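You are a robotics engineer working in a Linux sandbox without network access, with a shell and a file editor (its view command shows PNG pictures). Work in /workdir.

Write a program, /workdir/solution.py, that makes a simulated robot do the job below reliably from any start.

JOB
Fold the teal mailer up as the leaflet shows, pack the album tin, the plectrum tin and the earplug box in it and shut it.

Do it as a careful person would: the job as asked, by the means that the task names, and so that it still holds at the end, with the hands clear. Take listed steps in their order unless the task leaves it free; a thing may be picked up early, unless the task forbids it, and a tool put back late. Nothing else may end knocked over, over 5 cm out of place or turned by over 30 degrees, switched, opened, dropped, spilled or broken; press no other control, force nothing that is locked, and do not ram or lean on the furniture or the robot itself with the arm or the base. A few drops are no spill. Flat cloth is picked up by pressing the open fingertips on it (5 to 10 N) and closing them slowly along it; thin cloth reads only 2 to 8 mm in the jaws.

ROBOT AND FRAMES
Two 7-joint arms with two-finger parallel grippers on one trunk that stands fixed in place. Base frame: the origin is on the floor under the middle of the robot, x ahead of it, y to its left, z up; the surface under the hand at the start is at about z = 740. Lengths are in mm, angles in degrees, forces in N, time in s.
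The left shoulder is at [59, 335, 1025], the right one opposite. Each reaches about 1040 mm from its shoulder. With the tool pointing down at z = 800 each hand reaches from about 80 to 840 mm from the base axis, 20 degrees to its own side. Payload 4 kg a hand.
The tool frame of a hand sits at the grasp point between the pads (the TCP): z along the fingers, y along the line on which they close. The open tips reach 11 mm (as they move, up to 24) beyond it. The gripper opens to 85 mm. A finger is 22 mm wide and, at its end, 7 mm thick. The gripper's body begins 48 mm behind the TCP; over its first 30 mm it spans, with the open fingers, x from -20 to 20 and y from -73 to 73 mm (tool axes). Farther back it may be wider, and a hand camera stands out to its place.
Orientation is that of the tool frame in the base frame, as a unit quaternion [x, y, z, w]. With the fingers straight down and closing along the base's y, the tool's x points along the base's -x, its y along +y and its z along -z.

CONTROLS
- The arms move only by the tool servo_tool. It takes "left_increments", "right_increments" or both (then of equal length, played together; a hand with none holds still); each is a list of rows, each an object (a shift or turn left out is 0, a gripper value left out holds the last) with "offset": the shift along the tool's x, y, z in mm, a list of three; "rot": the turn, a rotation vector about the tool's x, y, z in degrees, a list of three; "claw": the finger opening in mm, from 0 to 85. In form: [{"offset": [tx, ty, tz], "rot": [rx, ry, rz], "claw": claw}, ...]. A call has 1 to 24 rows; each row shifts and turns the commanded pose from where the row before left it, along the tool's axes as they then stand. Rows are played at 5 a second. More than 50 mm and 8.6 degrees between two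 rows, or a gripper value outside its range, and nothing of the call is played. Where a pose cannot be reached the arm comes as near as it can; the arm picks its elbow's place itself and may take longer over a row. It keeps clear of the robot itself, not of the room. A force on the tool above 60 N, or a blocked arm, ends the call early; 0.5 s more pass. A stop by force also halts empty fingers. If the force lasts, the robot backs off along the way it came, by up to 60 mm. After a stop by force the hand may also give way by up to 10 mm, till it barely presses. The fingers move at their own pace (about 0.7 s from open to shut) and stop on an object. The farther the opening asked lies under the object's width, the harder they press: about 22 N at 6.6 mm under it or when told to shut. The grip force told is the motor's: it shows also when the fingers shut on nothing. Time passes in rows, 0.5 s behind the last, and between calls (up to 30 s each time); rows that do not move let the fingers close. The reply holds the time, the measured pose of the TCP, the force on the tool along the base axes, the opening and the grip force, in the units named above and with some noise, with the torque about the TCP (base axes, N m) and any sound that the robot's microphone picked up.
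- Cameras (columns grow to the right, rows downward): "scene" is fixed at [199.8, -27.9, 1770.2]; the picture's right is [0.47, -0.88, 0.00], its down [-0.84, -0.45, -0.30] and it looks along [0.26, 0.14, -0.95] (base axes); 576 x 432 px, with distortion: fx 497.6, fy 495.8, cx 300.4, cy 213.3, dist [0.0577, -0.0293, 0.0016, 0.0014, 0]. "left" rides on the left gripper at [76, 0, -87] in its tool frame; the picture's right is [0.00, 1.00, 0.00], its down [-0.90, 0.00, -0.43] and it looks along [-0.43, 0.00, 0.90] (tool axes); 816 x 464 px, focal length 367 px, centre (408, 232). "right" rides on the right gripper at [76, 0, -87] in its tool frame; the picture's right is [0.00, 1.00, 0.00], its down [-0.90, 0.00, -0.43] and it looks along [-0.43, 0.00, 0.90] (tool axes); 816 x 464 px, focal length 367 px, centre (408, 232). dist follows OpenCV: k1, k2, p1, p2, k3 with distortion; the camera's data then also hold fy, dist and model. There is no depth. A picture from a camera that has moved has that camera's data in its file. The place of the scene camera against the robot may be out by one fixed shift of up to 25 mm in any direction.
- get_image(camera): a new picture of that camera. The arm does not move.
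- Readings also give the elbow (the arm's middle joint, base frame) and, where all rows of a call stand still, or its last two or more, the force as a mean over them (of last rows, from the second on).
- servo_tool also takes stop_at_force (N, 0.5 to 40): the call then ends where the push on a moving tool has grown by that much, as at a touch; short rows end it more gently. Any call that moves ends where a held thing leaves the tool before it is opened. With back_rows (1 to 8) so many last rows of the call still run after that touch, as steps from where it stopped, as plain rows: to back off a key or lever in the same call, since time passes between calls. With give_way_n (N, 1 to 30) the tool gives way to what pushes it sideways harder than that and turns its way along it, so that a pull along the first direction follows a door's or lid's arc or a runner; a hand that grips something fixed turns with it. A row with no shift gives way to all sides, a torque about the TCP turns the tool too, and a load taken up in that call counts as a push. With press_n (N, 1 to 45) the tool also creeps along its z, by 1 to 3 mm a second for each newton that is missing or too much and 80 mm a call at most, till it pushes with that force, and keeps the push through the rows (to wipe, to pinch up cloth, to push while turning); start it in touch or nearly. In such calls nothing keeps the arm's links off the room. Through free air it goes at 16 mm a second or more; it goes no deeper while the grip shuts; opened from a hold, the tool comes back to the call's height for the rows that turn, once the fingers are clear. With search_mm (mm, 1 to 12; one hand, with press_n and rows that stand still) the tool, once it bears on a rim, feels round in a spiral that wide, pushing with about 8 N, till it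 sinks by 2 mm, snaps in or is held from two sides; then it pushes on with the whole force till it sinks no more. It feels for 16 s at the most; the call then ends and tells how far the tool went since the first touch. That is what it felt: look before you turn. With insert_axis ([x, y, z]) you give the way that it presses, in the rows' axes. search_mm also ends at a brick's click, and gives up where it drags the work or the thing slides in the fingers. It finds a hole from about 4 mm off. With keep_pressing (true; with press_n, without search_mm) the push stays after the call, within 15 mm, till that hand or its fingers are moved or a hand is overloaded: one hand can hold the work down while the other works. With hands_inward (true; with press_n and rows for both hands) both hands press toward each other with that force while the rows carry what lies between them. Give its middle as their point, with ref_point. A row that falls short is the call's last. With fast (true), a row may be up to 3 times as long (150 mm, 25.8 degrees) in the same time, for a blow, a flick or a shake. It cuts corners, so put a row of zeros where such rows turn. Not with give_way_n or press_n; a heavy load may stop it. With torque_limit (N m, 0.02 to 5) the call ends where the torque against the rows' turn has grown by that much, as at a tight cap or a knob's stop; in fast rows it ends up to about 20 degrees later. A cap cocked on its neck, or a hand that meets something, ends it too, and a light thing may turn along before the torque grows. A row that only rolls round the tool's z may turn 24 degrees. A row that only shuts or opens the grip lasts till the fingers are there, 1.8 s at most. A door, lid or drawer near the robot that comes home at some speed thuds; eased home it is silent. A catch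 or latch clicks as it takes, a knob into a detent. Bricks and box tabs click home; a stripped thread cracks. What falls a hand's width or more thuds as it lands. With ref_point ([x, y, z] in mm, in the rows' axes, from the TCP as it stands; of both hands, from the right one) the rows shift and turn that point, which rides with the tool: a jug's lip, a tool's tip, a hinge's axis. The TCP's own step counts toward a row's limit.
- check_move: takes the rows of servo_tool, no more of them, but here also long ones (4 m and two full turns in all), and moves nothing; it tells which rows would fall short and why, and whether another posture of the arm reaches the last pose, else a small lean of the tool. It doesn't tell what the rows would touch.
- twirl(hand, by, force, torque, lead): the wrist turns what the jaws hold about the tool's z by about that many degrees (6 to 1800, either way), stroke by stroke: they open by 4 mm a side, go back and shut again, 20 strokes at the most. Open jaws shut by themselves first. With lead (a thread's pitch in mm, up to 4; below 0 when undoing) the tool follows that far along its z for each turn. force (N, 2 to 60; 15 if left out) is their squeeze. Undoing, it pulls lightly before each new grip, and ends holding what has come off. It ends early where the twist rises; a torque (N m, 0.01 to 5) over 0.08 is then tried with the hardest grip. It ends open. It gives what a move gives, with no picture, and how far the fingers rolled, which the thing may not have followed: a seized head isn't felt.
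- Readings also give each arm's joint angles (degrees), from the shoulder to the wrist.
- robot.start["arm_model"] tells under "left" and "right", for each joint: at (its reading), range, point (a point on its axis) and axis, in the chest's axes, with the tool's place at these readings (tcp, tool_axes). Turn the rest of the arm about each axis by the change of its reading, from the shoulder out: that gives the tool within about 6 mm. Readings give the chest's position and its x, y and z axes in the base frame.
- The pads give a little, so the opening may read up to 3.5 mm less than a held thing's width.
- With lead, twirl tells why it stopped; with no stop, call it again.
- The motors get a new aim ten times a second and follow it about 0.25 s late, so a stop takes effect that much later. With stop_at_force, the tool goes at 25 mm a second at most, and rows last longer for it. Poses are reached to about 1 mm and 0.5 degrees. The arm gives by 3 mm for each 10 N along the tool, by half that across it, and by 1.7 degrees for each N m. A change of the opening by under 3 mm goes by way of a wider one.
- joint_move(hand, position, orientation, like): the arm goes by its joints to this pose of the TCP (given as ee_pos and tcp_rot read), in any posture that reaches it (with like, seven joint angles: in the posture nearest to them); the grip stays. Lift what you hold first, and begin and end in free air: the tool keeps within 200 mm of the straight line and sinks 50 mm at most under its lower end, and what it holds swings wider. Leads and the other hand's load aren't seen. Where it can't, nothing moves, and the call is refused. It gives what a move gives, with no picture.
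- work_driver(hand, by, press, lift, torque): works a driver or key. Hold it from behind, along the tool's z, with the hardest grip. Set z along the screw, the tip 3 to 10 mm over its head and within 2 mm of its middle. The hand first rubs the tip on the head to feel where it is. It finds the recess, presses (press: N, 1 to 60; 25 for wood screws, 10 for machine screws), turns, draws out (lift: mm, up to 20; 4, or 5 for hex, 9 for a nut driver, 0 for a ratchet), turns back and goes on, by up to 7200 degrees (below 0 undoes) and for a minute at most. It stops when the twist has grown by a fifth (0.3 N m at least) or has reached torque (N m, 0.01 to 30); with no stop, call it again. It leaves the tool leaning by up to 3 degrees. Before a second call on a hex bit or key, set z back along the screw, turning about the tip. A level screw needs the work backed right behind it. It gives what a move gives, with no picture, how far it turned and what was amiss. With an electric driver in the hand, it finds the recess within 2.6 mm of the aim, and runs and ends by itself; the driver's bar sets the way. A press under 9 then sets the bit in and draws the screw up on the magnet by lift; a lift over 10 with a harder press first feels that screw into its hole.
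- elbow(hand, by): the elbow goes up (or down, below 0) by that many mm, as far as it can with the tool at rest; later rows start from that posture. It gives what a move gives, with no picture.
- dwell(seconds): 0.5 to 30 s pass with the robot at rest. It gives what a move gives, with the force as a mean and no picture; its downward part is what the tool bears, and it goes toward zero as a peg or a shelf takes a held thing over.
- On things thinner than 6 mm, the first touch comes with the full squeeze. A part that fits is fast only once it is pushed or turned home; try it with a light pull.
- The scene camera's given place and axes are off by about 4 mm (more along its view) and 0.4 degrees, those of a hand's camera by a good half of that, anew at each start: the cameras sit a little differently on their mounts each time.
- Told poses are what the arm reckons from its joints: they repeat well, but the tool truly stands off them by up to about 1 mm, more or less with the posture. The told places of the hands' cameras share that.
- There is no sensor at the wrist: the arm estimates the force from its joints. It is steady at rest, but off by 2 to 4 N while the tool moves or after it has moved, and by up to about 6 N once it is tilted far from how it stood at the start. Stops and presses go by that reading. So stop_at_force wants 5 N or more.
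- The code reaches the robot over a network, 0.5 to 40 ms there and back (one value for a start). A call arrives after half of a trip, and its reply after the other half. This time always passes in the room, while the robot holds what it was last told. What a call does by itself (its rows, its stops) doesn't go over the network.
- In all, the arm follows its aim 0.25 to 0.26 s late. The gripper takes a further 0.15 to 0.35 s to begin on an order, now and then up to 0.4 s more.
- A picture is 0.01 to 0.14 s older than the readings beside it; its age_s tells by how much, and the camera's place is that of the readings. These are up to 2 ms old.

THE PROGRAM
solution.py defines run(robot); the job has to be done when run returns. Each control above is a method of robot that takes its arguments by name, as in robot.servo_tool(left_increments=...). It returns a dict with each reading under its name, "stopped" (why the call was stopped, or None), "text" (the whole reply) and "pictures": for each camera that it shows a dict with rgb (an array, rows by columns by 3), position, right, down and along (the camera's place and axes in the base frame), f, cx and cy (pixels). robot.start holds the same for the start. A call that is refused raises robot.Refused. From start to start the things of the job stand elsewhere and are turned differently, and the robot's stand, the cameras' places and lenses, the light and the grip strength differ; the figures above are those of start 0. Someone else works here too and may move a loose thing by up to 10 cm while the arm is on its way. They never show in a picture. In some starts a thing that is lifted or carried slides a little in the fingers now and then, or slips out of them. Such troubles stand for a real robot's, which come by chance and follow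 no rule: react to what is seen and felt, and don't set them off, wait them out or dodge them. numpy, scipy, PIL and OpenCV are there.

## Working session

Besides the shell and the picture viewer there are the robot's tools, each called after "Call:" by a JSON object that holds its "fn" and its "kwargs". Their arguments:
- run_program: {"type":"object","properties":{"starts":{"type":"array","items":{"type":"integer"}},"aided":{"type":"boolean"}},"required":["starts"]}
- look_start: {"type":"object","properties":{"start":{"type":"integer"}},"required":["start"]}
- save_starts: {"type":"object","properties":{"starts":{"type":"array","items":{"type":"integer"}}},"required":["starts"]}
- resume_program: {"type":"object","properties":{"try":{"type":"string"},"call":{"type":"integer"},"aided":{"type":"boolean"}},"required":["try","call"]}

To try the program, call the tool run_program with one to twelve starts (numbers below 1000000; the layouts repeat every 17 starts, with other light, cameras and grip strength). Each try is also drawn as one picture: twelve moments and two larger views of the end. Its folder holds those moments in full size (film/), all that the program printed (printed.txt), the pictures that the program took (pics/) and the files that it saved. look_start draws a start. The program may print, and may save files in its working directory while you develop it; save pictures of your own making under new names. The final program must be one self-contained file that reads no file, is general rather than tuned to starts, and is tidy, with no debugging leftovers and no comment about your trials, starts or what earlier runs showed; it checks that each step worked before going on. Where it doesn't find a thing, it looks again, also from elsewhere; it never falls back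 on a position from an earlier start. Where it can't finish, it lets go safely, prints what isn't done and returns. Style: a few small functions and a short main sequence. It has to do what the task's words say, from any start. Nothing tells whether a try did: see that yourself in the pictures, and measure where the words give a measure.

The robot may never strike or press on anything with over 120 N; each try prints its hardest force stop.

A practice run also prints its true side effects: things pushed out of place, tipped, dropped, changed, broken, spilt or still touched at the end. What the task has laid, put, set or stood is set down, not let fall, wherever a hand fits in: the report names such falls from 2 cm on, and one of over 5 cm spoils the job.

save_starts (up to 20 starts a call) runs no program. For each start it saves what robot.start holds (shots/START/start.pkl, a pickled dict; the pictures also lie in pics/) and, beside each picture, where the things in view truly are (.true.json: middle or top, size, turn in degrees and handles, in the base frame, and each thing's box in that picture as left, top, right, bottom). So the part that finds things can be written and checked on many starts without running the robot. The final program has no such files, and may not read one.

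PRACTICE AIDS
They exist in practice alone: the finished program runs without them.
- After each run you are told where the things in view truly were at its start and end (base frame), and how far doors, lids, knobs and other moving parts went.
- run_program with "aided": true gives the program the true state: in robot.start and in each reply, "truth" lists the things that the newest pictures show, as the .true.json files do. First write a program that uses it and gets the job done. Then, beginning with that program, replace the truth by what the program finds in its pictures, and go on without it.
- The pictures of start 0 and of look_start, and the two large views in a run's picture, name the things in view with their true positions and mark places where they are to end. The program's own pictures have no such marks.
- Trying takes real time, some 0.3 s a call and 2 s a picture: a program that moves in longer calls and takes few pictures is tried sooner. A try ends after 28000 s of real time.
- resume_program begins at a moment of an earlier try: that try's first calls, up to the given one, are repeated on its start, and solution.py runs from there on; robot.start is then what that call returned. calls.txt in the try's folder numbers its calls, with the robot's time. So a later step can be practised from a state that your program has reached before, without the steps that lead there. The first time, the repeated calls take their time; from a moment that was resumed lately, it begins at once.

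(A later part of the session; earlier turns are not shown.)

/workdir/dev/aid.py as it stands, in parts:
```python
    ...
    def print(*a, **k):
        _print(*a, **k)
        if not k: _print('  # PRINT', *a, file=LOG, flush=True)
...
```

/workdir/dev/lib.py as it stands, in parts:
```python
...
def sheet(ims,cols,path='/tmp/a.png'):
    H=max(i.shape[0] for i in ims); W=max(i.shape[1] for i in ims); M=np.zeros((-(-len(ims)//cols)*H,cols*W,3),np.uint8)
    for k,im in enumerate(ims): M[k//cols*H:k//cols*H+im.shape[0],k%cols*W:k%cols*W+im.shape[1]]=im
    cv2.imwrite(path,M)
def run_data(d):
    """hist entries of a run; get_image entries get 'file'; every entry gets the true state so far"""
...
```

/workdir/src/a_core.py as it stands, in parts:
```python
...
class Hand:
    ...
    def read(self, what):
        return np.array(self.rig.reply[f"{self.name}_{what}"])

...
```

```bash
cd /workdir && cat src/e_pack.py src/f_shut.py src/g_main.py; cat dev/aid.py; cat dev/g.sh
```

```text
# ---------------------------------------------------------------- moving and packing the things

def hand_for(rig, pose):
    return rig.left if pose[1, 3] > 0 else rig.right


def over_item(hand, top, width, height, lean):
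    """The hand so far above its grasp of a thing. It leans to its camera, or to its shoulder if it has to stretch."""
    if not 25 < hand.sign * heading(top) % 360 <= 205:
        top = top @ turn(Z, 180)
    homeward = (hand.shoulder - top[:2, 3]) @ top[:2, :2]
    stretch = np.linalg.norm(homeward) - np.sqrt(718 ** 2 - (height + 40) ** 2)
    out, back = unit(homeward) * stretch / 5.3 if stretch > 0 else (lean, 0)
    return top @ tips((0, 0, height + 3 + abs(back) / 2.6 + abs(out) / 15 - ITEM_HEIGHT), attitude(0, out, back), width)[0]


def holds(hand, name):
    return abs(hand.read("gripper_width") - ITEMS[name][1]) < 3


def pick(table, name, lean):
    """Look at a thing from close by and lift it. Gives the hand, and the pose of the thing's top in its frame."""
    rig, width = table.box.rig, ITEMS[name][1]
    for _ in range(5):
        top = table.items[name]
        hand = hand_for(rig, top)
        views = rig.views({hand: over_item(hand, top, width, 170, 0)})
        top = spot_item(views, table.box.state, name, top, 220)
        if top is None:
            table.survey()
            continue
        table.items[name], wide = top, min(85, width + 26)
        above, near, grasp = (over_item(hand, top, width, height, lean) for height in (70, 22, 0))
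        rig.play({hand: [(above, wide), (near, wide)]})
        rig.play({hand: [(grasp, wide - 6)]}, stop_at_force=10)
        if distance(hand.pose(), grasp) < 7:
            rig.play({hand: [(grasp, claw) for claw in (width + 8, width, width - 6.5, width - 6.5, width - 6.5)]})
        if holds(hand, name):
            rig.play({hand: [(shift(0, 0, 8) @ grasp, hand.claw), (above, hand.claw)]}, step=25)
        if holds(hand, name):
            pitch = np.degrees(np.arctan2(-grasp[2, 0], -grasp[2, 2]))
            return hand, np.linalg.inv(tips((0, 0, apply(grasp, tip_reach(width) * Z)[2] - top[2, 3]), attitude(0, pitch), width)[0])
        hand.draw_back(85, 40)
    raise Failed(f"the {name} cannot be picked up")


def put(hand, name, grasp, start):
    """Lower a held thing from so high, and let go if it gets down."""
    rig, wide = hand.rig, ITEMS[name][1] + 8
    rig.play({hand: [(shift(0, 0, start) @ grasp, hand.claw)]}, step=30)
    rig.play({hand: [(shift(0, 0, -1) @ grasp, hand.claw)]}, stop_at_force=9)
    if not holds(hand, name) or distance(hand.pose(), grasp) > 20:
        return False
    rig.play({hand: [(shift(0, 0, z) @ hand.aim, wide) for z in (0, 0, 0, 0, 5, start + 20)]}, step=25)
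    return True


def move_item(table, name, top):
    rig = table.box.rig
    rig.play({hand: [(shift(440, -330 * hand.sign, 1050) @ attitude(180), 85)] for hand in rig.hands})
    hand, grip = pick(table, name, 0)
    check(put(hand, name, top @ np.linalg.inv(grip), 50), f"the {name} was not set down")
    table.items[name] = top


def seen_grip(hand, state, name, grip):
    """How a held thing now sits in the fingers, in which it may have slid or turned."""
    view, pose = hand.rig.view(hand), hand.pose()
    fits = []
    for pitch in range(-24, 25, 4):
        turned = turn(Y, pitch, (0, 0, 15)) @ grip
        score, top = match_item([view], state, name, pose @ turned, 75, 0.75, (0, 180), margin=-3)
        fits.append((score - abs(pitch) / 400, turned @ shift((np.linalg.inv(pose @ turned) @ top)[0, 3], 0, 0)))
    score, seen = max(fits, key=lambda fit: fit[0])
    return seen if score > 0.48 and distance(seen, grip) > 4.5 else grip


def seen_inside(box, hand, name):
    """Whether a patch of a thing's colour shows in the mailer."""
    views = box.rig.views({hand: box.frame @ shift(0, -20, 170) @ attitude(270, 8)})
    plan = top_view(views, box.state, box.frame @ shift(0, 0, 30), 70, 2)[14:-14]
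    misfit = {other: np.ptp(plan - tone, axis=2) for other, (_, _, tone, _) in ITEMS.items()}
    patch = misfit[name] == np.min([*misfit.values(), np.ptp(plan - TEAL, axis=2)], axis=0)
    return cv2.erode(np.uint8(patch & ((plan - ITEMS[name][2]).mean(2) > -1)), np.ones((5, 5))).sum() > 60


def pack(box, table, name):
    """Lay a thing on the floor of the mailer, or on those packed before it."""
    rig = box.rig
    hand, grip = pick(table, name, 8)
    top = box.frame @ shift(0, 2, CARD + ITEM_HEIGHT * (len(table.packed) + 1)) @ turn(Z, -90)
    depth = TABLE + 108 - top[2, 3]
    way = [(hand.aim, hand.claw), *hand.place(box.frame, [(shift(200, -15, 125) @ attitude(270), hand.claw)]),
           (shift(0, 0, depth) @ top @ np.linalg.inv(grip), hand.claw)]
    rig.play({hand: way[1:]}, step=30)
    inside = holds(hand, name) and put(hand, name, top @ np.linalg.inv(seen_grip(hand, box.state, name, grip)), depth)
    if holds(hand, name):
        rig.play({hand: way[::-1]}, step=30)
        put(hand, name, shift(0, 0, -70) @ hand.aim, 70)
    check(seen_inside(box, hand, name) or inside, f"the {name} did not get into the mailer")
    table.packed.append(name)
    del table.items[name]
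    box.look()


# ---------------------------------------------------------------- shutting

def lid_pose(lid, flap=0):
    """The poses of the lid and of its flap, the lid leaning forward from upright by so much."""
    poses = panel_poses(np.eye(4), {"back": 90, "lid": lid, "flap": flap})
    return poses["lid"], poses["flap"]


def crease_flap(hand, frame, lid, flap):
    def on_flap(lid, flap, claw, x=38):
        return lid_pose(lid, flap)[1] @ tips((x, 269, CARD / 2), attitude(270, 90))[0] @ turn(Z, 180), claw

    hand.go(frame, [on_flap(lid, flap, 70, 150), on_flap(lid, flap, 70)] + [on_flap(lid, flap, 0)] * 4)
    hand.go(frame, [on_flap(8, flap, 0)] * 4 + [on_flap(-12, a, 0) for a in np.linspace(flap, 106, 14)])
    hand.rig.wait(2)
    hand.go(frame, [on_flap(-12, a, 0) for a in (95, 85, 75, 62)] + [on_flap(-12, 62, 50)] * 3 + [on_flap(-12, 62, 50, 170)])


def fold_wing(hand, frame, lid):
    """Push a wing round with one finger, then squeeze it against the lid with the other finger behind that."""
    def behind(angle, gap=0, out=0):
        c, s = np.cos(np.radians(angle)), np.sin(np.radians(angle))
        offset = gap + 1.3 + 3.5 * s + 8 * max(c, 0)
        claw = 70 if angle < 100 else 42 * s + np.interp(angle, (100, 140), (25, 3))
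        T, _ = tips((42 * c + offset * s + out, offset * c - 42 * s, 36), attitude(180, 76), claw, y=-claw / 2)
        return shift(72.1, 54, 72.3) @ turn(X, lid) @ T, claw

    hand.go(frame, [behind(0, 20, 70), behind(0, 20)] + [behind(a) for a in (*np.linspace(0, 160, 17), 160)])
    hand.rig.wait(4)
    hand.go(frame, [behind(a) for a in (145, 130, 115, 100, 90)] + [behind(90, 80)])


def prepare_lid(box, table):
    """Fold the tuck flap and then both wings, with the other hand holding the box."""
    for hand in box.rig.hands:
        wing = f"{hand.name} wing"
        if box[wing] > 87:
            continue
        hold_side(hand.other, box.frame)
        box.look(hand)
        if box["flap"] < 35 and box[wing] < 25:
            crease_flap(hand, box.frame, box.lid, box["flap"])
            box.look(hand, {"flap": 57, "lid": -12})
            check(box["flap"] > 35, "the tuck flap does not stay folded")
        fold_wing(hand, box.frame, box.lid)
        hand.other.draw_back()
        box.look(None, {wing: 93})
        check(box[wing] > 85, f"the {wing} does not stay folded")


def pin_ridge(hand, frame):
    hand.go(frame, [tips((x, -8, z), attitude(180, 84), 50, x=-11) for x, z in ((150, 110), (79.5, 88), (79.5, 76), (79.5, 63))])


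def over_corner(lid, flap, on_flap, on_lid):
    """One fingertip on the outside of the flap and the other behind the lid, each so far from the crease between them."""
    lid_T, flap_T = lid_pose(lid, flap)
    front = apply(flap_T, (0, 229.5 + on_flap, 0))
    _, back, up = apply(lid_T, (0, 229.5 - on_lid, 0)) - front
    claw = np.hypot(back, up)
    return tips(front, attitude(0, 0, -np.degrees(np.arctan2(up, back))), claw, y=claw / 2)


def shut_lid(box, table):
    """Keep the flap bent under while the lid goes down, so that it passes inside the front wall, then press the lid home."""
    def behind_flap(angle, lean, up=0):
        return tips(apply(lid_pose(box.lid, angle)[1], (0, 229.5 + 44, 0)) + up * Z, attitude(0, 0, -lean), 66, y=33)

    def on_lid(lid, lean=0, far=48):
        return tips(apply(lid_pose(lid)[0], (0, 229.5 - far, 0)), attitude(0, 0, -lean), 76, y=-38)

    hand, holder = box.rig.left, box.rig.right
    pin_ridge(holder, box.frame)
    box.look(hand)
    frame, tilt = box.frame, max(box.lid, 0)
    hand.go(frame, [(shift(150, 0, 290) @ attitude(camera), 66) for camera in (120, 10)])
    jammed = False
    if box.lid < 70:
        hand.go(frame, [behind_flap(box["flap"] - 15, tilt / 2, up) for up in (45, 0)])
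        way = [behind_flap(angle, lean + tilt / 2) for angle, lean in ((70, -4), (90, -8), (106, -12))]
        lids = (-20, 20, 40, 50, 60, 66, 72)
        stages = ((108, 44, 16), (112, 44, 22), (115, 44, 30), (116, 42, 35), (116, 38, 41), (115, 31, 45), (111, 22, 48))
        for lid in (box.lid, box.lid, *(lid for lid in (0, *lids[1:]) if lid > box.lid)):
            way.append(over_corner(lid, *(np.interp(lid, lids, values) for values in zip(*stages))))
        jammed = hand.go(frame, way + [on_lid(73, 4)] * 2, step=10, stop_at_force=18)
    else:
        hand.go(frame, [(shift(0, 0, 40) @ on_lid(70)[0], 76)])
    if not jammed:
        hand.go(frame, [on_lid(lid) for lid in (82, 88, 97)], step=10, stop_at_force=18)
        box.rig.wait(8)
    box.rig.play({hand: [(shift(0, 0, z) @ hand.aim, 76) for z in (4, 10, 30)]}, step=15)
    hand.go(frame, [(shift(x, 0, 280) @ attitude(camera), 76) for x, camera in ((0, 0), (150, 120))])
    lift_off(holder)
    box.look(holder, {"lid": 91, "flap": 88}, {"lid": 70, "flap": 106}, {"lid": 28, "flap": 67})
    check(box.lid > 84 and box["flap"] > 80, "the lid does not stay shut")


# ---------------------------------------------------------------- the job

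STEPS = [("fold the back wall up", raise_back),
         ("fold the front wall up", raise_front),
         ("fold the right side", fold_side, "right"),
         ("fold the left side", fold_side, "left"),
         *((f"pack the {name}", pack, name) for name in ITEMS),
         ("fold the tuck flap and the wings", prepare_lid),
         ("shut the lid", shut_lid)]


def take_stock(box, table):
    """Look everything over, as at the start and after a step that went wrong."""
    box.rig.get_ready()
    table.survey()
    box.look()
    if box["back"] > 25 and not box.locked("left"):
        make_room(table, [box.frame])


def run(robot):
    rig = Rig(robot)
    box = Mailer(rig)
    table = Table(box)
    steps, failures = list(STEPS), 0
    while steps and failures < 7:
        what, step, *details = steps[0]
        try:
            if failures or table.front is None:
                take_stock(box, table)
            step(box, table, *details)
            steps, failures = steps[1:], 0
        except Failed as trouble:
            print(f"Could not {what}: {trouble}.")
            rig.let_go()
            failures += 1
    print("Not done: " + ", ".join(step[0] for step in steps) + "." if steps else "The mailer is folded, packed and shut.")

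# ================= practice only: logging and true state
import pickle, sys
LOG = sys.stdout if 'MOCK' in globals() else open('log.txt', 'w')
def log(*a):
    print(*[' '.join('%.1f' % v for v in x).join('[]') if isinstance(x, np.ndarray) else '%.1f' % x if isinstance(x, float) else x for x in a], file=LOG, flush=True)
TRUE_NAMES = {'front wall': 'front', 'back wall': 'back', 'lid': 'lid', 'tuck flap': 'flap'}
for _s in ('left', 'right'):
    TRUE_NAMES.update({f'{_s} {a}': f'{_s} {b}' for a, b in {'front ear': 'front ear', 'back ear': 'back ear', 'lid wing': 'wing', 'outer wall': 'wall', 'wall top': 'top', 'inner wall': 'inner'}.items()})
SHORT = {n: n if ' ' not in n else n[0].upper() + {'front ear': 'fe', 'back ear': 'be'}.get(n.split(' ', 1)[1], n.split()[1]) for n in PANELS}
def true_state(reply):
    if 'mock' in reply:
        T, folds, items = reply['mock']
        return on_table(*T[:2, 3], heading(T)), folds, items, np.degrees(np.arccos(min(1, T[2, 2])))
    things = {t['name']: t for t in reply.get('truth') or []}
    if 'teal mailer' not in things: return None, {TRUE_NAMES[n[12:]]: t['now'] for n, t in things.items() if n[12:] in TRUE_NAMES}, {}, 0
    parts = {TRUE_NAMES[n[12:]]: t for n, t in things.items() if n[12:] in TRUE_NAMES}
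    folds = {n: t['now'] for n, t in parts.items()}
    m = things['teal mailer']; a = [0j]; b = [complex(*m['centre'][:2])]; poses = panel_poses(np.eye(4), folds)
    for n, t in parts.items():
        p = PANELS[n][0]
        while p in folds: p = PANELS[p][0]
        if p != 'floor': continue
        y = {'front ear': -90.2, 'back ear': 90.2, 'wing': 175.9}.get(n.split(' ', 1)[-1], PANELS[n][1][1])
        a.append(complex(*apply(poses[n], (PANELS[n][1][0], y, 1.3))[:2])); b.append(complex(*t['pivot'][:2]))
    a, b = np.array(a), np.array(b); q = np.sum((b - b.mean()) * np.conj(a - a.mean())) + 3300 * np.exp(1j * np.radians(m['yaw'])); q /= abs(q); o = b.mean() - q * a.mean()
    items = {n: shift(t['centre']) @ turn(Z, t['yaw']) @ turn(X, t['tilt']) for n, t in things.items() if n in ('album tin', 'plectrum tin', 'earplug box')}
    return on_table(o.real, o.imag, np.degrees(np.angle(q))), folds, items, m['tilt']
_call = Rig.call
HIST = []; SEEN = {}; TRUE = {'F': None, 'folds': {}, 'items': {}}; DEV = {}
def logged(self, control, **kw):
    r = _call(self, control, **kw); F, folds, items, tilt = true_state(r)
    TRUE['folds'].update(folds); TRUE['items'].update(items); TRUE['F'] = F if F is not None else TRUE['F']
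    box, table = DEV.get('box'), DEV.get('table')
    if HIST and box is not None: HIST[-1].update(state={k: float(v) for k, v in box.state.items()}, table=pickle.dumps({k: v for k, v in vars(table).items() if k != 'box'}))
    HIST.append({'n': CALL0 + len(HIST) + 1, 'control': control, 'reply': {k: v for k, v in r.items() if k not in ('pictures', 'arm_model')}, 'aim': {h.name: (h.aim.tolist(), float(h.claw)) for h in self.hands}, 'camera': kw.get('camera'),
                 'where': [f.f_code.co_name for f in iter_frames() if f.f_code.co_name not in ('logged', 'play', 'go', 'wait', '<genexpr>', '<listcomp>', 'iter_frames', 'view', 'views', 'look_logged')][:3]})
    out = [HIST[-1]['n'], '%.0fs' % r['clock'], HIST[-1]['where'][0]]
    G = F if F is not None else box.frame if box is not None else np.eye(4)
    for h in self.hands:
        if h.name + '_increments' in kw and out[2] not in ('look', 'search'):
            w = float(h.read('gripper_width'))
            out += [h.name[0].upper(), apply(np.linalg.inv(G) @ h.pose(), (0, 0, tip_reach(w))), 'e', G[:3, :3].T @ (h.pose() - h.aim)[:3, 3], 'w', w]
            if 'mock' not in r: out += ['F', G[:3, :3].T @ h.read('wrist_force')]
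    if F is not None:
        now = np.array([*F[:2, 3], heading(F), tilt])
        if np.abs(now - SEEN.get('pose', 0)).max() > 1.2: out += ['BOX', now]; SEEN['pose'] = now
    for n, a in folds.items():
        if abs(a - SEEN.get(n, 0)) > 1.5: out.append('%s=%.0f' % (SHORT[n], a)); SEEN[n] = a
    for n, T in items.items():
        if n not in SEEN or distance(T, SEEN[n]) > 4: out += [n[:3], T[:3, 3] - TABLE * Z]; SEEN[n] = T
    out += ['!' + l[:170] for l in r['text'].split('\n') if l and not l.startswith(('left_', 'right_', 'chest', 'clock', 'taken')) and 'joints allow' not in l and 'mean' not in l]
    out += ['{%s %.0f}' % kv for kv in r.get('notes', {}).items() if kv[0][0] == '!' or ('pad' not in kv[0] and 'finger' not in kv[0] and kv[1] > .05)]
    if len(out) > 3: log(*out)
    return r
def iter_frames():
    f = sys._getframe()
    while f: yield f; f = f.f_back
Rig.call = logged
def truth_now():
    return {**TRUE['folds'], **(place_of(TRUE['F']) if TRUE['F'] is not None else {})}
_look, _fit_edges, _match_item, _table_init, _measure = Mailer.look, fit_edges, match_item, Table.__init__, Table.measure
METS = []
def fit_edges(*a):
    s, met = _fit_edges(*a); METS.append('%.2f' % met); return s, met
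def look_logged(self, hand=None, *outcomes):
    METS.clear(); expect = outcomes[0] if outcomes else {}
    try: _look(self, hand, *outcomes)
    finally:
        HIST[-1]['look'] = outcomes, 2
        t = truth_now(); err = {k: wrap(self[k] - t[k]) for k in t}
        log('  # met', max(METS, default=0), 'place', np.array([self[k] for k in PLACE]), *['%s:%.0f' % (SHORT[k], self[k]) for k in dict.fromkeys([*dict(expect), 'front', 'back']) if k in FOLDS and abs(self[k]) > 3],
            *(['err', np.array([err.get(k, 99) for k in PLACE]), *['%s%+.1f' % (SHORT[k], e) for k, e in err.items() if k in FOLDS and abs(e) > (1 if k in ('front', 'back') else 7)]] if t else []))
Mailer.look = look_logged
def match_item(views, state, name, near, half, step, yaws, margin=7):
    score, pose = _match_item(views, state, name, near, half, step, yaws, margin)
    T = TRUE['items'].get(name); DEV.setdefault('m', []).append((score, step, pose, None if T is None else np.array([*(pose - T)[:2, 3], wrap(heading(pose) - heading(T), 180)])))
    return score, pose
def told(f):
    def g(*a):
        DEV['m'] = []; r = f(*a); m = DEV['m']; name = next(x for x in a if isinstance(x, str))
        if m: b = max((x for x in m if x[1] == m[-1][1]), key=lambda x: x[0]); log('  #', f.__name__, name, 'first %.2f best %.2f' % (m[0][0], b[0]), b[2][:2, 3], 'err', b[3], *([r[0, 3], heading(turn(X, 90) @ r)] if f.__name__ == 'seen_grip' else []))
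        return r
    return g
spot_item, seen_grip, seen_inside = map(told, (spot_item, seen_grip, seen_inside))
def measure(self, views):
    _measure(self, views); log('  # table', float(self.front), float(self.right), [p[:2, 3].round().tolist() for p in self.places()], 'mounts', np.array([self.box[k] for k in MOUNTS]), METS)
Table.measure = measure
def table_init(self, box):
    _table_init(self, box); DEV.update(box=box, table=self)
    if RESUME:
        for h in box.rig.hands: h.aim, h.claw = np.array(RESUME['aim'][h.name][0]), RESUME['aim'][h.name][1]
        box.state.update(RESUME['state']); vars(self).update(pickle.loads(RESUME['table']))
Table.__init__ = table_init
CALL0 = 0; RESUME = None
_print = print
if 'MOCK' in globals():
    Rig.view = lambda *a: None
    def _look(self, hand=None, *outcomes):
        self.state.update(truth_now()); self.views([hand] if hand else self.rig.hands, self.state)
        if hand: self.views([hand], self.state, True)
        self.state.update(truth_now())
    Mailer.look = _look
    Mailer.find = lambda self, views: self.state.update(truth_now()) or self.views(self.rig.hands, self.state)
    def _measure(self, views):
        self.front, self.right = MOCK; self.clutter = np.vstack([np.mgrid[500:800:20, 170:600:20].reshape(2, -1).T, np.mgrid[120:380:20, 1020:1200:20].reshape(2, -1).T]) + MOCK
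    def spot_item(views, state, name, *a): T = TRUE['items'][name]; return on_table(*T[:2, 3], heading(T), 16)
    def seen_grip(hand, state, name, grip): return grip
    def seen_inside(box, hand, name): return box.rig.views({hand: box.frame @ shift(0, -20, 170) @ attitude(270, 8)})
else:
    def print(*a, **k):
        _print(*a, **k)
        if not k: _print('  # PRINT', *a, file=LOG, flush=True)
_run = run
def run(robot):
    import traceback
    try: main(robot) if 'main' in globals() else _run(robot)
    except Exception: log(traceback.format_exc()[-900:])
    if 'MOCK' not in globals(): pickle.dump(HIST, open('hist.pkl', 'wb'))
def dev_start(robot):
    rig = Rig(robot); box = Mailer(rig); return rig, box, Table(box)
#!/bin/bash
# g.sh dirpattern from to [grep]
cd /workdir; for D in runs/$1; do echo "== $D"; awk -v a=${2:-0} -v b=${3:-9999} '{if($1+0>0)n=$1+0} n>=a && n<=b' $D/log.txt | grep -E "${4:-.}" | sed -E 's/ e \[[^]]*\]//g; s/ [LR](top|inner|fe|be)[-+][0-9]\.[0-9]//g' | cut -c1-${W:-190}; done
```

```bash
cd /workdir && dev/g.sh '038_start15' 0 9999 'PRINT|seen_|!|spot' | head -80; ls runs/038_start15
```

```text
== runs/038_start15
  # spot_item album tin first 0.91 best 0.89 [610.2 171.5] err [0.2 0.5 -0.0]
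  # spot_item plectrum tin first 0.77 best 0.77 [311.6 308.1] err [0.6 0.1 1.0]
  # spot_item earplug box first 0.81 best 0.82 [392.4 -356.7] err [-2.6 3.3 0.0]
  # spot_item album tin first 0.84 best 0.86 [611.3 170.1] err [1.3 -0.9 -0.0]
  # spot_item earplug box first 0.69 best 0.76 [396.2 -360.1] err [1.2 -0.1 2.0]
  # PRINT Could not fold the back wall up: the lid did not come up.
  # spot_item album tin first 0.91 best 0.90 [660.0 270.0] err [0.0 1.0 0.0]
  # spot_item plectrum tin first 0.77 best 0.77 [311.5 309.5] err [0.5 1.5 1.0]
  # spot_item earplug box first 0.77 best 0.84 [388.5 -376.5] err [-1.5 3.5 -1.0]
153 357s roll_side R [80.0 -9.9 34.0] w 9.6 F [-0.7 -1.0 -0.4] BOX [478.4 2.3 -91.6 2.0] back=90 !heard: click, click
201 468s roll_side L [-80.3 -10.3 32.5] w 9.6 F [-1.0 -0.9 -0.4] !heard: click, click
  # spot_item album tin first 0.86 best 0.87 [661.5 270.0] err [1.5 1.0 0.0]
  # seen_grip album tin first 0.41 best 0.74 [478.3 3.7] err [-2.7 -0.3 0.3] -1.7 8.0
218 504s put L [-1.2 3.1 10.1] w 50.1 F [1.0 1.0 1.2] alb [481.0 4.0 11.0] !stopped in row 3 (left hand): the force on the tool changed by as much as was asked; the commanded pose now lies o
220 508s seen_inside L [-0.6 -19.7 159.7] w 85.2 F [-0.4 -0.3 0.0]
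  # spot_item plectrum tin first 0.83 best 0.84 [311.3 307.7] err [0.3 -0.3 1.0]
231 527s pack L [-0.0 0.6 94.5] w 29.1 F [1.3 1.2 0.4] ple [477.0 116.0 8.0] !heard: thud !stopped in row 14 (left hand): the held thing left the tool; the commanded pose is now the measured
233 529s seen_inside L [-2.7 -19.3 159.8] w 85.2 F [0.9 0.5 -0.9]
  # PRINT Could not pack the plectrum tin: the plectrum tin did not get into the mailer.
  # spot_item plectrum tin first 0.42 best 0.36 [511.4 -565.1] err [34.4 -681.1 76.0]
  # spot_item plectrum tin first 0.42 best 0.54 [476.6 118.7] err [-0.4 2.7 4.0]
  # spot_item plectrum tin first 0.40 best 0.60 [477.0 117.7] err [0.0 1.7 2.0]
  # PRINT Could not pack the plectrum tin: not everything was found on the table.
  # spot_item plectrum tin first 0.42 best 0.36 [512.3 -566.2] err [35.3 -682.2 76.0]
  # spot_item plectrum tin first 0.42 best 0.54 [477.2 120.0] err [0.2 4.0 4.0]
  # spot_item plectrum tin first 0.40 best 0.62 [477.3 116.8] err [0.3 0.8 2.0]
  # spot_item earplug box first 0.83 best 0.84 [388.5 -376.5] err [-1.5 3.5 -1.0]
  # spot_item plectrum tin first 0.64 best 0.64 [477.3 116.8] err [0.3 0.8 0.0]
271 592s pick L [-80.6 5.2 19.5] w 56.4 F [-0.4 0.4 1.8] BOX [486.2 31.8 -80.0 0.0] lid=-19 alb [479.0 79.0 11.0] ple [475.0 135.0 8.0] !stopped in row 1 (left hand): the force on the tool c
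  # spot_item plectrum tin first 0.75 best 0.74 [475.3 136.7] err [0.3 1.7 2.0]
276 600s pick L [-98.1 8.8 20.1] w 56.7 F [0.2 -0.3 2.0] BOX [482.8 38.3 -80.9 0.0] alb [477.0 83.0 11.0] ple [474.0 141.0 8.0] !stopped in row 1 (left hand): the force on the tool changed b
  # spot_item plectrum tin first 0.78 best 0.78 [473.4 141.5] err [-0.6 0.5 -1.0]
281 607s pick L [-98.9 4.8 14.3] w 56.7 F [0.2 -0.3 2.7] BOX [477.7 42.5 -84.3 0.0] ple [474.0 146.0 8.0] !stopped in row 1 (left hand): the force on the tool changed by as much as was asked
  # spot_item plectrum tin first 0.78 best 0.78 [473.7 146.5] err [-0.3 0.5 -0.0]
286 614s pick L [-97.8 5.6 15.4] w 56.4 F [0.1 0.3 0.2] BOX [474.0 48.4 -86.5 0.0] alb [474.0 75.0 11.0] ple [473.0 152.0 8.0] !stopped in row 1 (left hand): the force on the tool changed by
  # spot_item plectrum tin first 0.76 best 0.77 [473.1 152.5] err [0.1 0.5 1.0]
291 622s pick L [-97.1 4.6 12.9] w 56.4 F [0.4 -0.3 -0.8] BOX [469.6 55.3 -89.0 0.0] alb [471.0 82.0 11.0] ple [473.0 160.0 8.0] !stopped in row 1 (left hand): the force on the tool changed 
  # PRINT Could not pack the plectrum tin: the plectrum tin cannot be picked up.
  # spot_item plectrum tin first 0.58 best 0.72 [473.0 160.9] err [-1.0 0.9 0.0]
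  # spot_item earplug box first 0.78 best 0.85 [387.5 -376.5] err [-2.5 3.5 -1.0]
  # spot_item plectrum tin first 0.78 best 0.77 [474.0 161.0] err [-0.0 1.0 0.0]
  # spot_item plectrum tin first 0.75 best 0.76 [474.6 170.0] err [-0.4 1.0 0.0]
  # spot_item plectrum tin first 0.77 best 0.76 [477.2 178.5] err [0.2 1.5 0.0]
  # spot_item plectrum tin first 0.76 best 0.76 [479.0 186.9] err [-0.0 0.9 0.0]
328 724s pick L [-96.7 6.4 9.6] w 56.7 F [0.0 0.6 -0.1] BOX [462.9 90.4 -96.0 0.0] alb [465.0 107.0 11.0] ple [480.0 193.0 8.0] !stopped in row 1 (left hand): the force on the tool changed b
  # spot_item plectrum tin first 0.77 best 0.77 [480.7 196.8] err [0.7 0.8 0.0]
  # PRINT Could not pack the plectrum tin: the plectrum tin cannot be picked up.
  # spot_item plectrum tin first 0.50 best 0.73 [483.0 207.7] err [0.0 0.7 1.0]
  # spot_item earplug box first 0.78 best 0.84 [387.5 -376.5] err [-2.5 3.5 -1.0]
  # spot_item plectrum tin first 0.76 best 0.75 [483.0 207.7] err [0.0 0.7 1.0]
  # spot_item plectrum tin first 0.75 best 0.76 [485.3 216.5] err [-0.7 0.5 -0.0]
  # spot_item plectrum tin first 0.74 best 0.75 [487.8 225.1] err [-0.2 1.1 -0.0]
365 823s pick L [-97.8 4.7 14.1] w 56.7 F [0.8 0.9 -1.7] BOX [459.7 130.9 -103.8 0.0] alb [461.0 147.0 11.0] ple [489.0 230.0 8.0] !stopped in row 1 (left hand): the force on the tool change
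  # spot_item plectrum tin first 0.74 best 0.74 [489.0 231.0] err [0.0 1.0 -0.0]
  # spot_item plectrum tin first 0.74 best 0.74 [492.4 240.4] err [0.4 1.4 1.0]
376 849s pick L [-97.7 4.3 14.8] w 56.4 F [-1.2 0.4 -1.2] BOX [457.8 148.9 -108.5 0.0] alb [459.0 164.0 11.0] ple [494.0 246.0 8.0] !stopped in row 1 (left hand): the force on the tool chang
  # PRINT Could not pack the plectrum tin: the plectrum tin cannot be picked up.
  # spot_item plectrum tin first 0.60 best 0.71 [495.1 248.0] err [1.1 2.0 0.0]
  # spot_item earplug box first 0.74 best 0.85 [388.5 -376.5] err [-1.5 3.5 -1.0]
  # spot_item plectrum tin first 0.70 best 0.70 [494.8 247.0] err [0.8 1.0 0.0]
394 881s pick L [-99.4 2.4 15.7] w 56.4 F [0.5 -0.9 -0.1] BOX [456.4 155.4 -110.9 0.0] alb [458.0 170.0 11.0] ple [496.0 250.0 8.0] !stopped in row 1 (left hand): the force on the tool chang
  # spot_item plectrum tin first 0.72 best 0.72 [496.4 251.8] err [0.4 1.8 -1.0]
399 888s pick L [-98.4 2.5 15.4] w 56.4 F [0.3 0.6 -1.0] BOX [455.4 160.9 -112.8 0.0] alb [458.0 176.0 11.0] ple [498.0 255.0 8.0] !stopped in row 1 (left hand): the force on the tool change
  # spot_item plectrum tin first 0.74 best 0.72 [499.2 256.0] err [1.2 1.0 -1.0]
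  # spot_item plectrum tin first 0.73 best 0.73 [504.7 266.1] err [0.7 1.1 0.0]
410 919s pick L [-102.0 37.8 34.0] w 56.1 F [-1.8 1.0 2.8] BOX [429.9 188.8 -117.2 9.0] Ltop=89 Lwing=-3 lid=-35 alb [424.0 205.0 21.0] !stopped in row 1 (left hand): the force on the tool c
  # spot_item plectrum tin first 0.52 best 0.52 [500.9 269.6] err [-4.1 1.6 2.0]
  # spot_item plectrum tin first 0.62 best 0.68 [506.6 269.8] err [1.6 1.8 -0.0]
  # spot_item earplug box first 0.77 best 0.84 [387.5 -376.5] err [-2.5 3.5 -1.0]
  # PRINT Could not pack the plectrum tin: the plectrum tin cannot be picked up.
  # spot_item plectrum tin first 0.62 best 0.68 [507.1 268.4] err [2.1 0.4 -0.0]
  # spot_item earplug box first 0.77 best 0.84 [388.5 -376.5] err [-1.5 3.5 -1.0]
  # spot_item plectrum tin first 0.50 best 0.50 [501.3 270.1] err [-3.7 2.1 2.0]
  # spot_item plectrum tin first 0.63 best 0.69 [506.6 269.8] err [1.6 1.8 -0.0]
  # spot_item earplug box first 0.74 best 0.83 [388.5 -376.5] err [-1.5 3.5 -1.0]
  # spot_item plectrum tin first 0.52 best 0.52 [501.1 269.7] err [-3.9 1.7 -2.0]
  # spot_item plectrum tin first 0.63 best 0.70 [507.1 268.4] err [2.1 0.4 -0.0]
  # spot_item earplug box first 0.77 best 0.84 [388.5 -376.5] err [-1.5 3.5 -1.0]
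  # spot_item plectrum tin first 0.52 best 0.51 [500.2 270.2] err [-4.8 2.2 -2.0]
calls.txt
film
film.png
hist.pkl
log.txt
pics
printed.txt
solution.py
```

```bash
cd /workdir && W=230 dev/g.sh '03[4-8]_*' 0 9999 '(pack|put|pick|move_item|seen_grip).*(left the tool|thud)' | grep -B1 -E '^[0-9]' | grep -v '^--' | cut -c1-210; W=230 dev/g.sh '03[78]_*' 0 9999 'PRINT' | grep -B1 'Could' | grep -v '^--' | uniq -c| cut -c1-150
```

```text
== runs/037_start11
198 452s pack R [195.8 -11.3 103.5] w 35.6 F [-0.5 -1.6 -0.1] ear [559.0 -186.0 8.0] !stopped in row 10 (right hand): the held thing left the tool; the commanded pose is now the measured one
== runs/037_start14
164 387s pack L [-183.4 -8.5 102.9] w 43.2 F [-2.7 -0.2 0.7] alb [415.0 360.0 8.0] !stopped in row 11 (left hand): the held thing left the tool; the commanded pose is now the measured one
187 431s pack L [-31.7 0.4 95.2] w 43.6 F [-2.1 1.2 0.7] alb [479.0 255.0 8.0] !heard: thud !stopped in row 13 (left hand): the held thing left the tool; the commanded pose is now the measured one
240 526s pack L [-287.0 33.3 89.3] w 29.2 F [-2.6 -0.6 1.2] ple [526.0 421.0 8.0] !stopped in row 11 (left hand): the held thing left the tool; the commanded pose is now the measured one
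== runs/037_start5
215 480s pack L [-197.0 -10.5 103.5] w 29.2 F [0.2 0.7 -0.9] ple [510.0 324.0 8.0] !stopped in row 17 (left hand): the held thing left the tool; the commanded pose is now the measured one
== runs/037_start9
318 672s pack R [146.2 -11.8 101.1] w 35.6 F [0.2 0.1 -0.1] ear [511.0 -250.0 8.0] !heard: thud !stopped in row 11 (right hand): the held thing left the tool; the commanded pose is now the measured one
== runs/038_start14
181 439s pick L [-343.4 -164.2 73.2] w 44.0 F [-0.8 -1.1 -0.3] !stopped in row 4 (left hand): the held thing left the tool; the commanded pose is now the measured one
== runs/038_start15
231 527s pack L [-0.0 0.6 94.5] w 29.1 F [1.3 1.2 0.4] ple [477.0 116.0 8.0] !heard: thud !stopped in row 14 (left hand): the held thing left the tool; the commanded pose is now the measured one
      1 == runs/037_start1
      1   # PRINT Could not fold the front wall up: the front wall does not stay up.
      1   # PRINT Could not shut the lid: the lid does not stay shut.
      1 == runs/037_start11
      4   # PRINT Could not shut the lid: the lid does not stay shut.
      1 == runs/037_start14
      2   # PRINT Could not pack the album tin: the album tin did not get into the mailer.
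      1   # PRINT Could not pack the plectrum tin: the plectrum tin did not get into the mailer.
      1   # PRINT Could not shut the lid: a pose was out of reach.
      1 == runs/037_start16
      1   # PRINT Could not shut the lid: the lid does not stay shut.
      1 == runs/037_start5
      1   # PRINT Could not pack the plectrum tin: the plectrum tin did not get into the mailer.
      1   # PRINT Could not shut the lid: a pose was out of reach.
      2   # PRINT Could not shut the lid: the lid does not stay shut.
      1 == runs/037_start9
      3   # PRINT Could not fold the right side: the right wall's tabs are not in their slots.
      1   # PRINT Could not pack the earplug box: the earplug box did not get into the mailer.
      1   # PRINT Could not shut the lid: the lid does not stay shut.
      1 == runs/038_start0
      1   # PRINT Could not fold the right side: the right wall did not come up.
      1 == runs/038_start15
      1   # PRINT Could not fold the back wall up: the lid did not come up.
      1   # PRINT Could not pack the plectrum tin: the plectrum tin did not get into the mailer.
      1   # PRINT Could not pack the plectrum tin: not everything was found on the table.
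      5   # PRINT Could not pack the plectrum tin: the plectrum tin cannot be picked up.
      1 == runs/038_start7
      1   # PRINT Could not shut the lid: the lid does not stay shut.
      1 == runs/038_start8
      1   # PRINT Could not fold the front wall up: the front wall does not stay up.
```

```bash
cd /workdir && W=260 dev/g.sh '038_start15' 30 75 | head -60; W=260 dev/g.sh '038_start15' 224 272 | head -30
```

```text
== runs/038_start15
30 56s pick R [319.5 214.0 73.4] w 41.7 F [-0.9 -0.0 -1.6] ear [395.0 -360.0 78.0]
31 60s put R [341.1 219.0 53.5] w 41.7 F [-1.4 -1.4 -1.1] ear [391.0 -381.0 58.0]
32 62s put R [340.6 218.7 3.4] w 41.7 F [1.8 -2.2 5.6] ear [390.0 -380.0 8.0]
33 65s put R [340.9 217.9 74.4] w 49.5 F [-0.4 -2.2 0.2]
  # met 0.82 place [357.7 23.9 -118.3] err [0.3 0.9 -0.2]
37 73s slide L [-141.1 -62.5 -0.1] w 0.0 F [-0.1 0.5 -0.5] R [140.9 61.5 0.4] w 0.0 F [1.6 -0.6 -2.0]
38 79s slide L [-140.5 -65.8 0.2] w 0.0 F [-0.4 0.6 -0.2] R [140.9 61.7 0.4] w 0.0 F [-0.3 -3.6 0.7] BOX [336.9 -45.6 -90.3 0.0]
39 81s slide L [-146.1 -71.9 100.8] w 0.0 F [-0.1 -0.2 0.1] R [146.4 67.5 100.9] w 0.0 F [0.1 -2.0 -0.4]
  # met 0.84 place [336.7 -45.5 -90.5] err [-0.2 0.2 -0.1] back+1.5 front+2.7
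43 92s lift_lid R [-0.7 299.3 100.8] w 54.0 F [-0.9 0.3 1.1]
44 96s pin_floor L [-29.9 -21.2 5.7] w 0.0 F [-4.5 -0.3 30.9]
45 98s pry R [1.5 308.9 3.4] w 54.0 F [-0.9 10.0 -1.3]
46 100s pry R [-1.5 308.5 11.9] w 54.0 F [-1.0 12.3 0.5] flap=3 lid=4
47 102s lift_panel R [-1.8 64.9 223.9] w 54.0 F [1.6 0.0 -0.4] flap=6 back=66 lid=34
48 104s lift_lid R [-2.3 255.0 198.3] w 54.0 F [0.1 -1.2 -0.8] flap=1 back=24 lid=13
49 107s lift_lid R [216.1 151.8 228.2] w 69.9 F [-1.3 0.7 1.3]
  # met 0.77 place [335.9 -45.6 -90.9] back:25 err [-0.1 0.7 -0.1]
  # PRINT Could not fold the back wall up: the lid did not come up.
54 118s draw_back L [-85.3 -28.5 73.9] w 30.0 F [0.7 -0.6 -1.0] BOX [335.2 -42.9 -91.3 0.0]
55 119s let_go L [-145.8 -30.4 282.8] w 30.0 F [-0.0 0.1 -1.5]
56 121s draw_back R [341.4 11.1 167.6] w 85.2 F [-1.2 2.7 -0.2]
57 123s let_go R [400.9 14.1 299.3] w 85.2 F [-0.4 1.3 -2.8]
  # spot_item album tin first 0.91 best 0.90 [660.0 270.0] err [0.0 1.0 0.0]
  # spot_item plectrum tin first 0.77 best 0.77 [311.5 309.5] err [0.5 1.5 1.0]
  # spot_item earplug box first 0.77 best 0.84 [388.5 -376.5] err [-1.5 3.5 -1.0]
  # met 0.84 place [335.4 -42.1 -91.5] back:24 err [0.1 0.7 -0.2] front+2.3
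69 150s lift_lid R [0.4 299.6 99.6] w 53.7 F [-1.6 -0.8 1.3]
70 154s pin_floor L [-30.4 -21.1 5.8] w 0.0 F [-5.0 -3.0 33.8]
71 156s pry R [1.8 301.7 0.5] w 54.0 F [-0.5 0.5 2.2] lid=16
72 158s pry R [-0.7 296.1 7.1] w 54.0 F [0.8 -2.7 -0.8] back=27
73 161s lift_panel R [-0.2 64.2 222.9] w 54.0 F [-0.3 -0.5 -1.8] back=71 lid=28
74 162s lift_lid R [1.2 254.9 198.1] w 53.7 F [-0.1 -1.6 0.3] back=27 lid=14
75 165s lift_lid R [218.2 147.5 229.3] w 69.9 F [-1.8 0.7 -1.7]
  # met 0.79 place [335.3 -42.0 -91.3] back:26 err [-0.0 1.0 -0.1]
== runs/038_start15
225 516s pick L [-301.1 -176.4 185.9] w 85.2 F [1.1 0.1 0.1]
  # spot_item plectrum tin first 0.83 best 0.84 [311.3 307.7] err [0.3 -0.3 1.0]
227 519s pick L [-298.5 -178.2 30.3] w 62.4 F [0.4 0.9 0.4]
228 520s pick L [-298.3 -176.7 7.4] w 56.1 F [-0.1 -0.3 -0.8]
229 522s pick L [-298.6 -176.7 4.3] w 36.0 F [0.8 -0.5 -0.1]
230 524s pick L [-299.2 -177.5 73.8] w 36.0 F [0.5 0.9 -0.2] ple [311.0 308.0 78.0]
231 527s pack L [-0.0 0.6 94.5] w 29.1 F [1.3 1.2 0.4] ple [477.0 116.0 8.0] !heard: thud !stopped in row 14 (left hand): the held thing left the tool; the commanded pose is now the measured one
232 528s pack L [-0.6 2.5 94.6] w 29.7 F [1.0 0.9 1.2] R [267.2 -118.3 282.9] w 85.2 F [-1.0 2.6 -2.5]
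233 529s seen_inside L [-2.7 -19.3 159.8] w 85.2 F [0.9 0.5 -0.9]
  # PRINT Could not pack the plectrum tin: the plectrum tin did not get into the mailer.
235 531s draw_back L [7.7 -19.4 249.6] w 85.2 F [-0.3 1.8 -0.7]
236 532s let_go L [-51.8 -21.1 289.4] w 85.2 F [1.5 1.0 0.2]
  # spot_item plectrum tin first 0.42 best 0.36 [511.4 -565.1] err [34.4 -681.1 76.0]
  # spot_item plectrum tin first 0.42 best 0.54 [476.6 118.7] err [-0.4 2.7 4.0]
  # spot_item plectrum tin first 0.40 best 0.60 [477.0 117.7] err [0.0 1.7 2.0]
  # PRINT Could not pack the plectrum tin: not everything was found on the table.
  # spot_item plectrum tin first 0.42 best 0.36 [512.3 -566.2] err [35.3 -682.2 76.0]
  # spot_item plectrum tin first 0.42 best 0.54 [477.2 120.0] err [0.2 4.0 4.0]
  # spot_item plectrum tin first 0.40 best 0.62 [477.3 116.8] err [0.3 0.8 2.0]
  # spot_item earplug box first 0.83 best 0.84 [388.5 -376.5] err [-1.5 3.5 -1.0]
  # met 0.88 place [479.5 3.8 -91.8] front:86 back:92 err [0.5 0.8 -0.3]
268 588s pick L [-112.5 -4.5 185.0] w 85.2 F [0.8 -0.2 -0.9]
  # spot_item plectrum tin first 0.64 best 0.64 [477.3 116.8] err [0.3 0.8 0.0]
270 590s pick L [-88.7 6.4 30.9] w 63.9 F [0.6 0.6 1.1] BOX [481.5 27.0 -83.1 3.0] Linner=85 Ltop=95 alb [477.0 76.0 13.0] ple [476.0 129.0 8.0]
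271 592s pick L [-80.6 5.2 19.5] w 56.4 F [-0.4 0.4 1.8] BOX [486.2 31.8 -80.0 0.0] lid=-19 alb [479.0 79.0 11.0] ple [475.0 135.0 8.0] !stopped in row 1 (left hand): the force on the tool changed by as much as was asked; the commanded pose now lies on the row
272 594s draw_back L [-81.3 -0.9 67.1] w 85.2 F [0.2 0.8 -0.5]
```

```bash
cd /workdir && cat dev/lib.py; ls runs/038_start15/pics | sed -n '1,400p' | grep png | awk -F_ '$1>=225 && $1<=272' | tr '\n' ' '; W=200 dev/g.sh '03[78]_*' 0 9999 'lift_lid R.*back=' | grep -oE 'back=.*' | tr '\n' ';'
```

```text
import sys,pickle,glob,time,json,os
os.chdir('/workdir'); sys.path.insert(0,'/workdir/dev'); MOCK=1
for _f in sorted(glob.glob('src/[a-f]*.py')): exec(compile(open(_f).read(),_f,'exec'))
_s=open('dev/aid.py').read(); exec(_s[:_s.index('_call = Rig.call')])
def hist(d): return pickle.load(open(glob.glob('runs/'+d)[0]+'/hist.pkl','rb'))
def blank_state(): return dict.fromkeys([*PLACE,*FOLDS,*MOUNTS],0.)
def views_of(h):
    out=[]
    for n,p in (h['pic'] or {}).items():
        if n!='scene': v=View(n,p); v.rgb=np.array(p['rgb']); out.append(v)
    return out
def draw(view,state,scale=2,span=3,crop=True):
    shown,across,miss=match_edges(view,state,span); p=view.pixels(strokes_at(view.panels(state))[0,shown])
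    im=cv2.resize(view.rgb[:,:,::-1],None,fx=scale,fy=scale,interpolation=cv2.INTER_CUBIC)
    for q,m in zip(p,miss): cv2.circle(im,np.int32(((q+.5)*scale-.5)*16),16,(0,255,255) if abs(m)<2 else (0,0,255),-1,cv2.LINE_AA,4)
    if crop and len(p):
        a=np.maximum(0,(p.min(0)-15)*scale).astype(int); b=((p.max(0)+15)*scale).astype(int); im=im[a[1]:b[1],a[0]:b[0]]
    return im
def sheet(ims,cols,path='/tmp/a.png'):
    H=max(i.shape[0] for i in ims); W=max(i.shape[1] for i in ims); M=np.zeros((-(-len(ims)//cols)*H,cols*W,3),np.uint8)
    for k,im in enumerate(ims): M[k//cols*H:k//cols*H+im.shape[0],k%cols*W:k%cols*W+im.shape[1]]=im
    cv2.imwrite(path,M)
def run_data(d):
    """hist entries of a run; get_image entries get 'file'; every entry gets the true state so far"""
    H=hist(d); files=sorted(f for f in glob.glob(glob.glob('runs/'+d)[0]+'/pics/*.png') if '/000_' not in f); shots=[h for h in H if h['control']=='get_image']
    files=files[len(files)-len(shots):]
    for h,f in zip(shots,files): assert h['camera'] in f; h['file']=f
    t={}; it={}
    for h in H:
        F,folds,items,_=true_state(h['reply']); t={**t,**folds,**(place_of(F) if F is not None else {})}; it={**it,**items}; h['true']=t; h['items']=it
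    return H
def load_view(h):
    p=json.load(open(h['file'][:-4]+'.json')); p['rgb']=cv2.imread(h['file'])[:,:,::-1].copy(); v=View(h['camera'],p); v.rgb=p['rgb']; return v
231_left.png 234_left.png 247_left.png 248_right.png 250_left.png 256_left.png 262_left.png 264_left.png 265_right.png 267_left.png back=28 lid=11;back=27 lid=11;back=27 lid=11;back=28;back=29 lid=9;back=26 lid=12;back=28 lid=10;back=24;back=27 lid=11;back=26 lid=14;back=27 lid=11;back=24 lid=13;back=27 lid=14;back=26 lid=14;back=28 lid=10;back=24;back=26 lid=13;back=26 lid=13;back=28;
```

```bash
cd /workdir && for d in runs/03[78]_*; do echo -n "$d: "; grep -A6 -m1 'lift_panel' $d/log.txt | grep -oE ' back[=:][0-9]+| lid[=:]-?[0-9]+| lid[-+][0-9.]+' | tr '\n' ' '; echo; done; cat > /tmp/v.py <<'E'
exec(open('dev/lib.py').read())
H=run_data('038_start15')
ims=[cv2.resize(cv2.imread(h['file']),None,fx=.7,fy=.7) for h in H if 'file' in h and 234<=h['n']<=252 and h['camera']=='left']
print([ (h['n'],h['where']) for h in H if 'file' in h and 234<=h['n']<=252 and h['camera']=='left'])
ims+=[cv2.resize(cv2.imread(h['file']),None,fx=.7,fy=.7) for h in H if 'file' in h and h['n']==269]
sheet(ims,2)
E
python3 /tmp/v.py
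```

```text
runs/037_start1:  back=70  lid=27  back=28  lid=11  back:30  lid-3.3  lid=8  back=29  lid=3  back=43  lid=6  back=39 
runs/037_start11:  back=69  lid=29  back=27  lid=11  back:31  lid-4.8  lid=7  back=30  lid=2  back=44  lid=5  back=39 
runs/037_start14:  back=68  lid=29  back=27  lid=11  back:32  lid-7.5  lid=6  back=31  lid=2  back=43  lid=6  back=39 
runs/037_start16:  back=69  lid=28  back=28  lid=11  back:31  lid-4.7  lid=7  back=31  back=45  lid=1  lid=5  back=38 
runs/037_start5:  back=73  lid=22  back=29  lid=9  back:32  lid-3.5  lid=6  back=32  back=44  lid=1  lid=4  back=40 
runs/037_start9:  back=68  lid=30  back=26  lid=12  back:27  lid=9  back=28  lid=-2  back=47  lid=3  back=40 
runs/038_start0:  back=71  lid=26  back=28  lid=10  back:29  lid=7  lid=0  back=45  lid=5  back=40 
runs/038_start10:  back=66  lid=32  back=24  lid=12  back:26  lid=2  back=44  lid=6  back=39 
runs/038_start12:  back=69  lid=29  back=27  lid=11  back:27  lid=0  back=46  lid=4  back=39 
runs/038_start13:  back=66  lid=33  back=26  lid=14  back:28  lid=11  back=28  lid=2  back=44  lid=6  back=39 
runs/038_start14:  back=69  lid=29  back=27  lid=11  back:28  lid=10  lid=1  back=45  lid=5  back=40 
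runs/038_start15:  back=66  lid=34  back=24  lid=13  back:25 
runs/038_start2:  back=66  lid=33  back=26  lid=14  back:26  lid=0  back=45  lid=5  back=40 
runs/038_start3:  back=71  lid=26  back=28  lid=10  back:30  lid=7  lid=1  back=44  lid=5  back=40 
runs/038_start4:  back=67  lid=32  back=24  lid=12  back:26  lid=9  back=27  lid=-0  back=46  lid=4  back=39 
runs/038_start6:  back=66  lid=32  back=26  lid=13  back:26  lid=0  back=45 
runs/038_start7:  back=67  lid=31  back=26  lid=13  back:28  lid=10  back=28  lid=2  back=44  lid=6  back=39 
runs/038_start8:  back=70  lid=27  back=28  lid=11  back:29  lid=9  back=30  back=46  lid=-0  lid=4  back=38 
[(234, ['seen_inside', 'g', 'pack']), (240, ['search', 'survey', 'take_stock']), (243, ['search', 'survey', 'take_stock']), (246, ['search', 'survey', 'take_stock']), (249, ['search', 'survey', 'take_stock'])]
```

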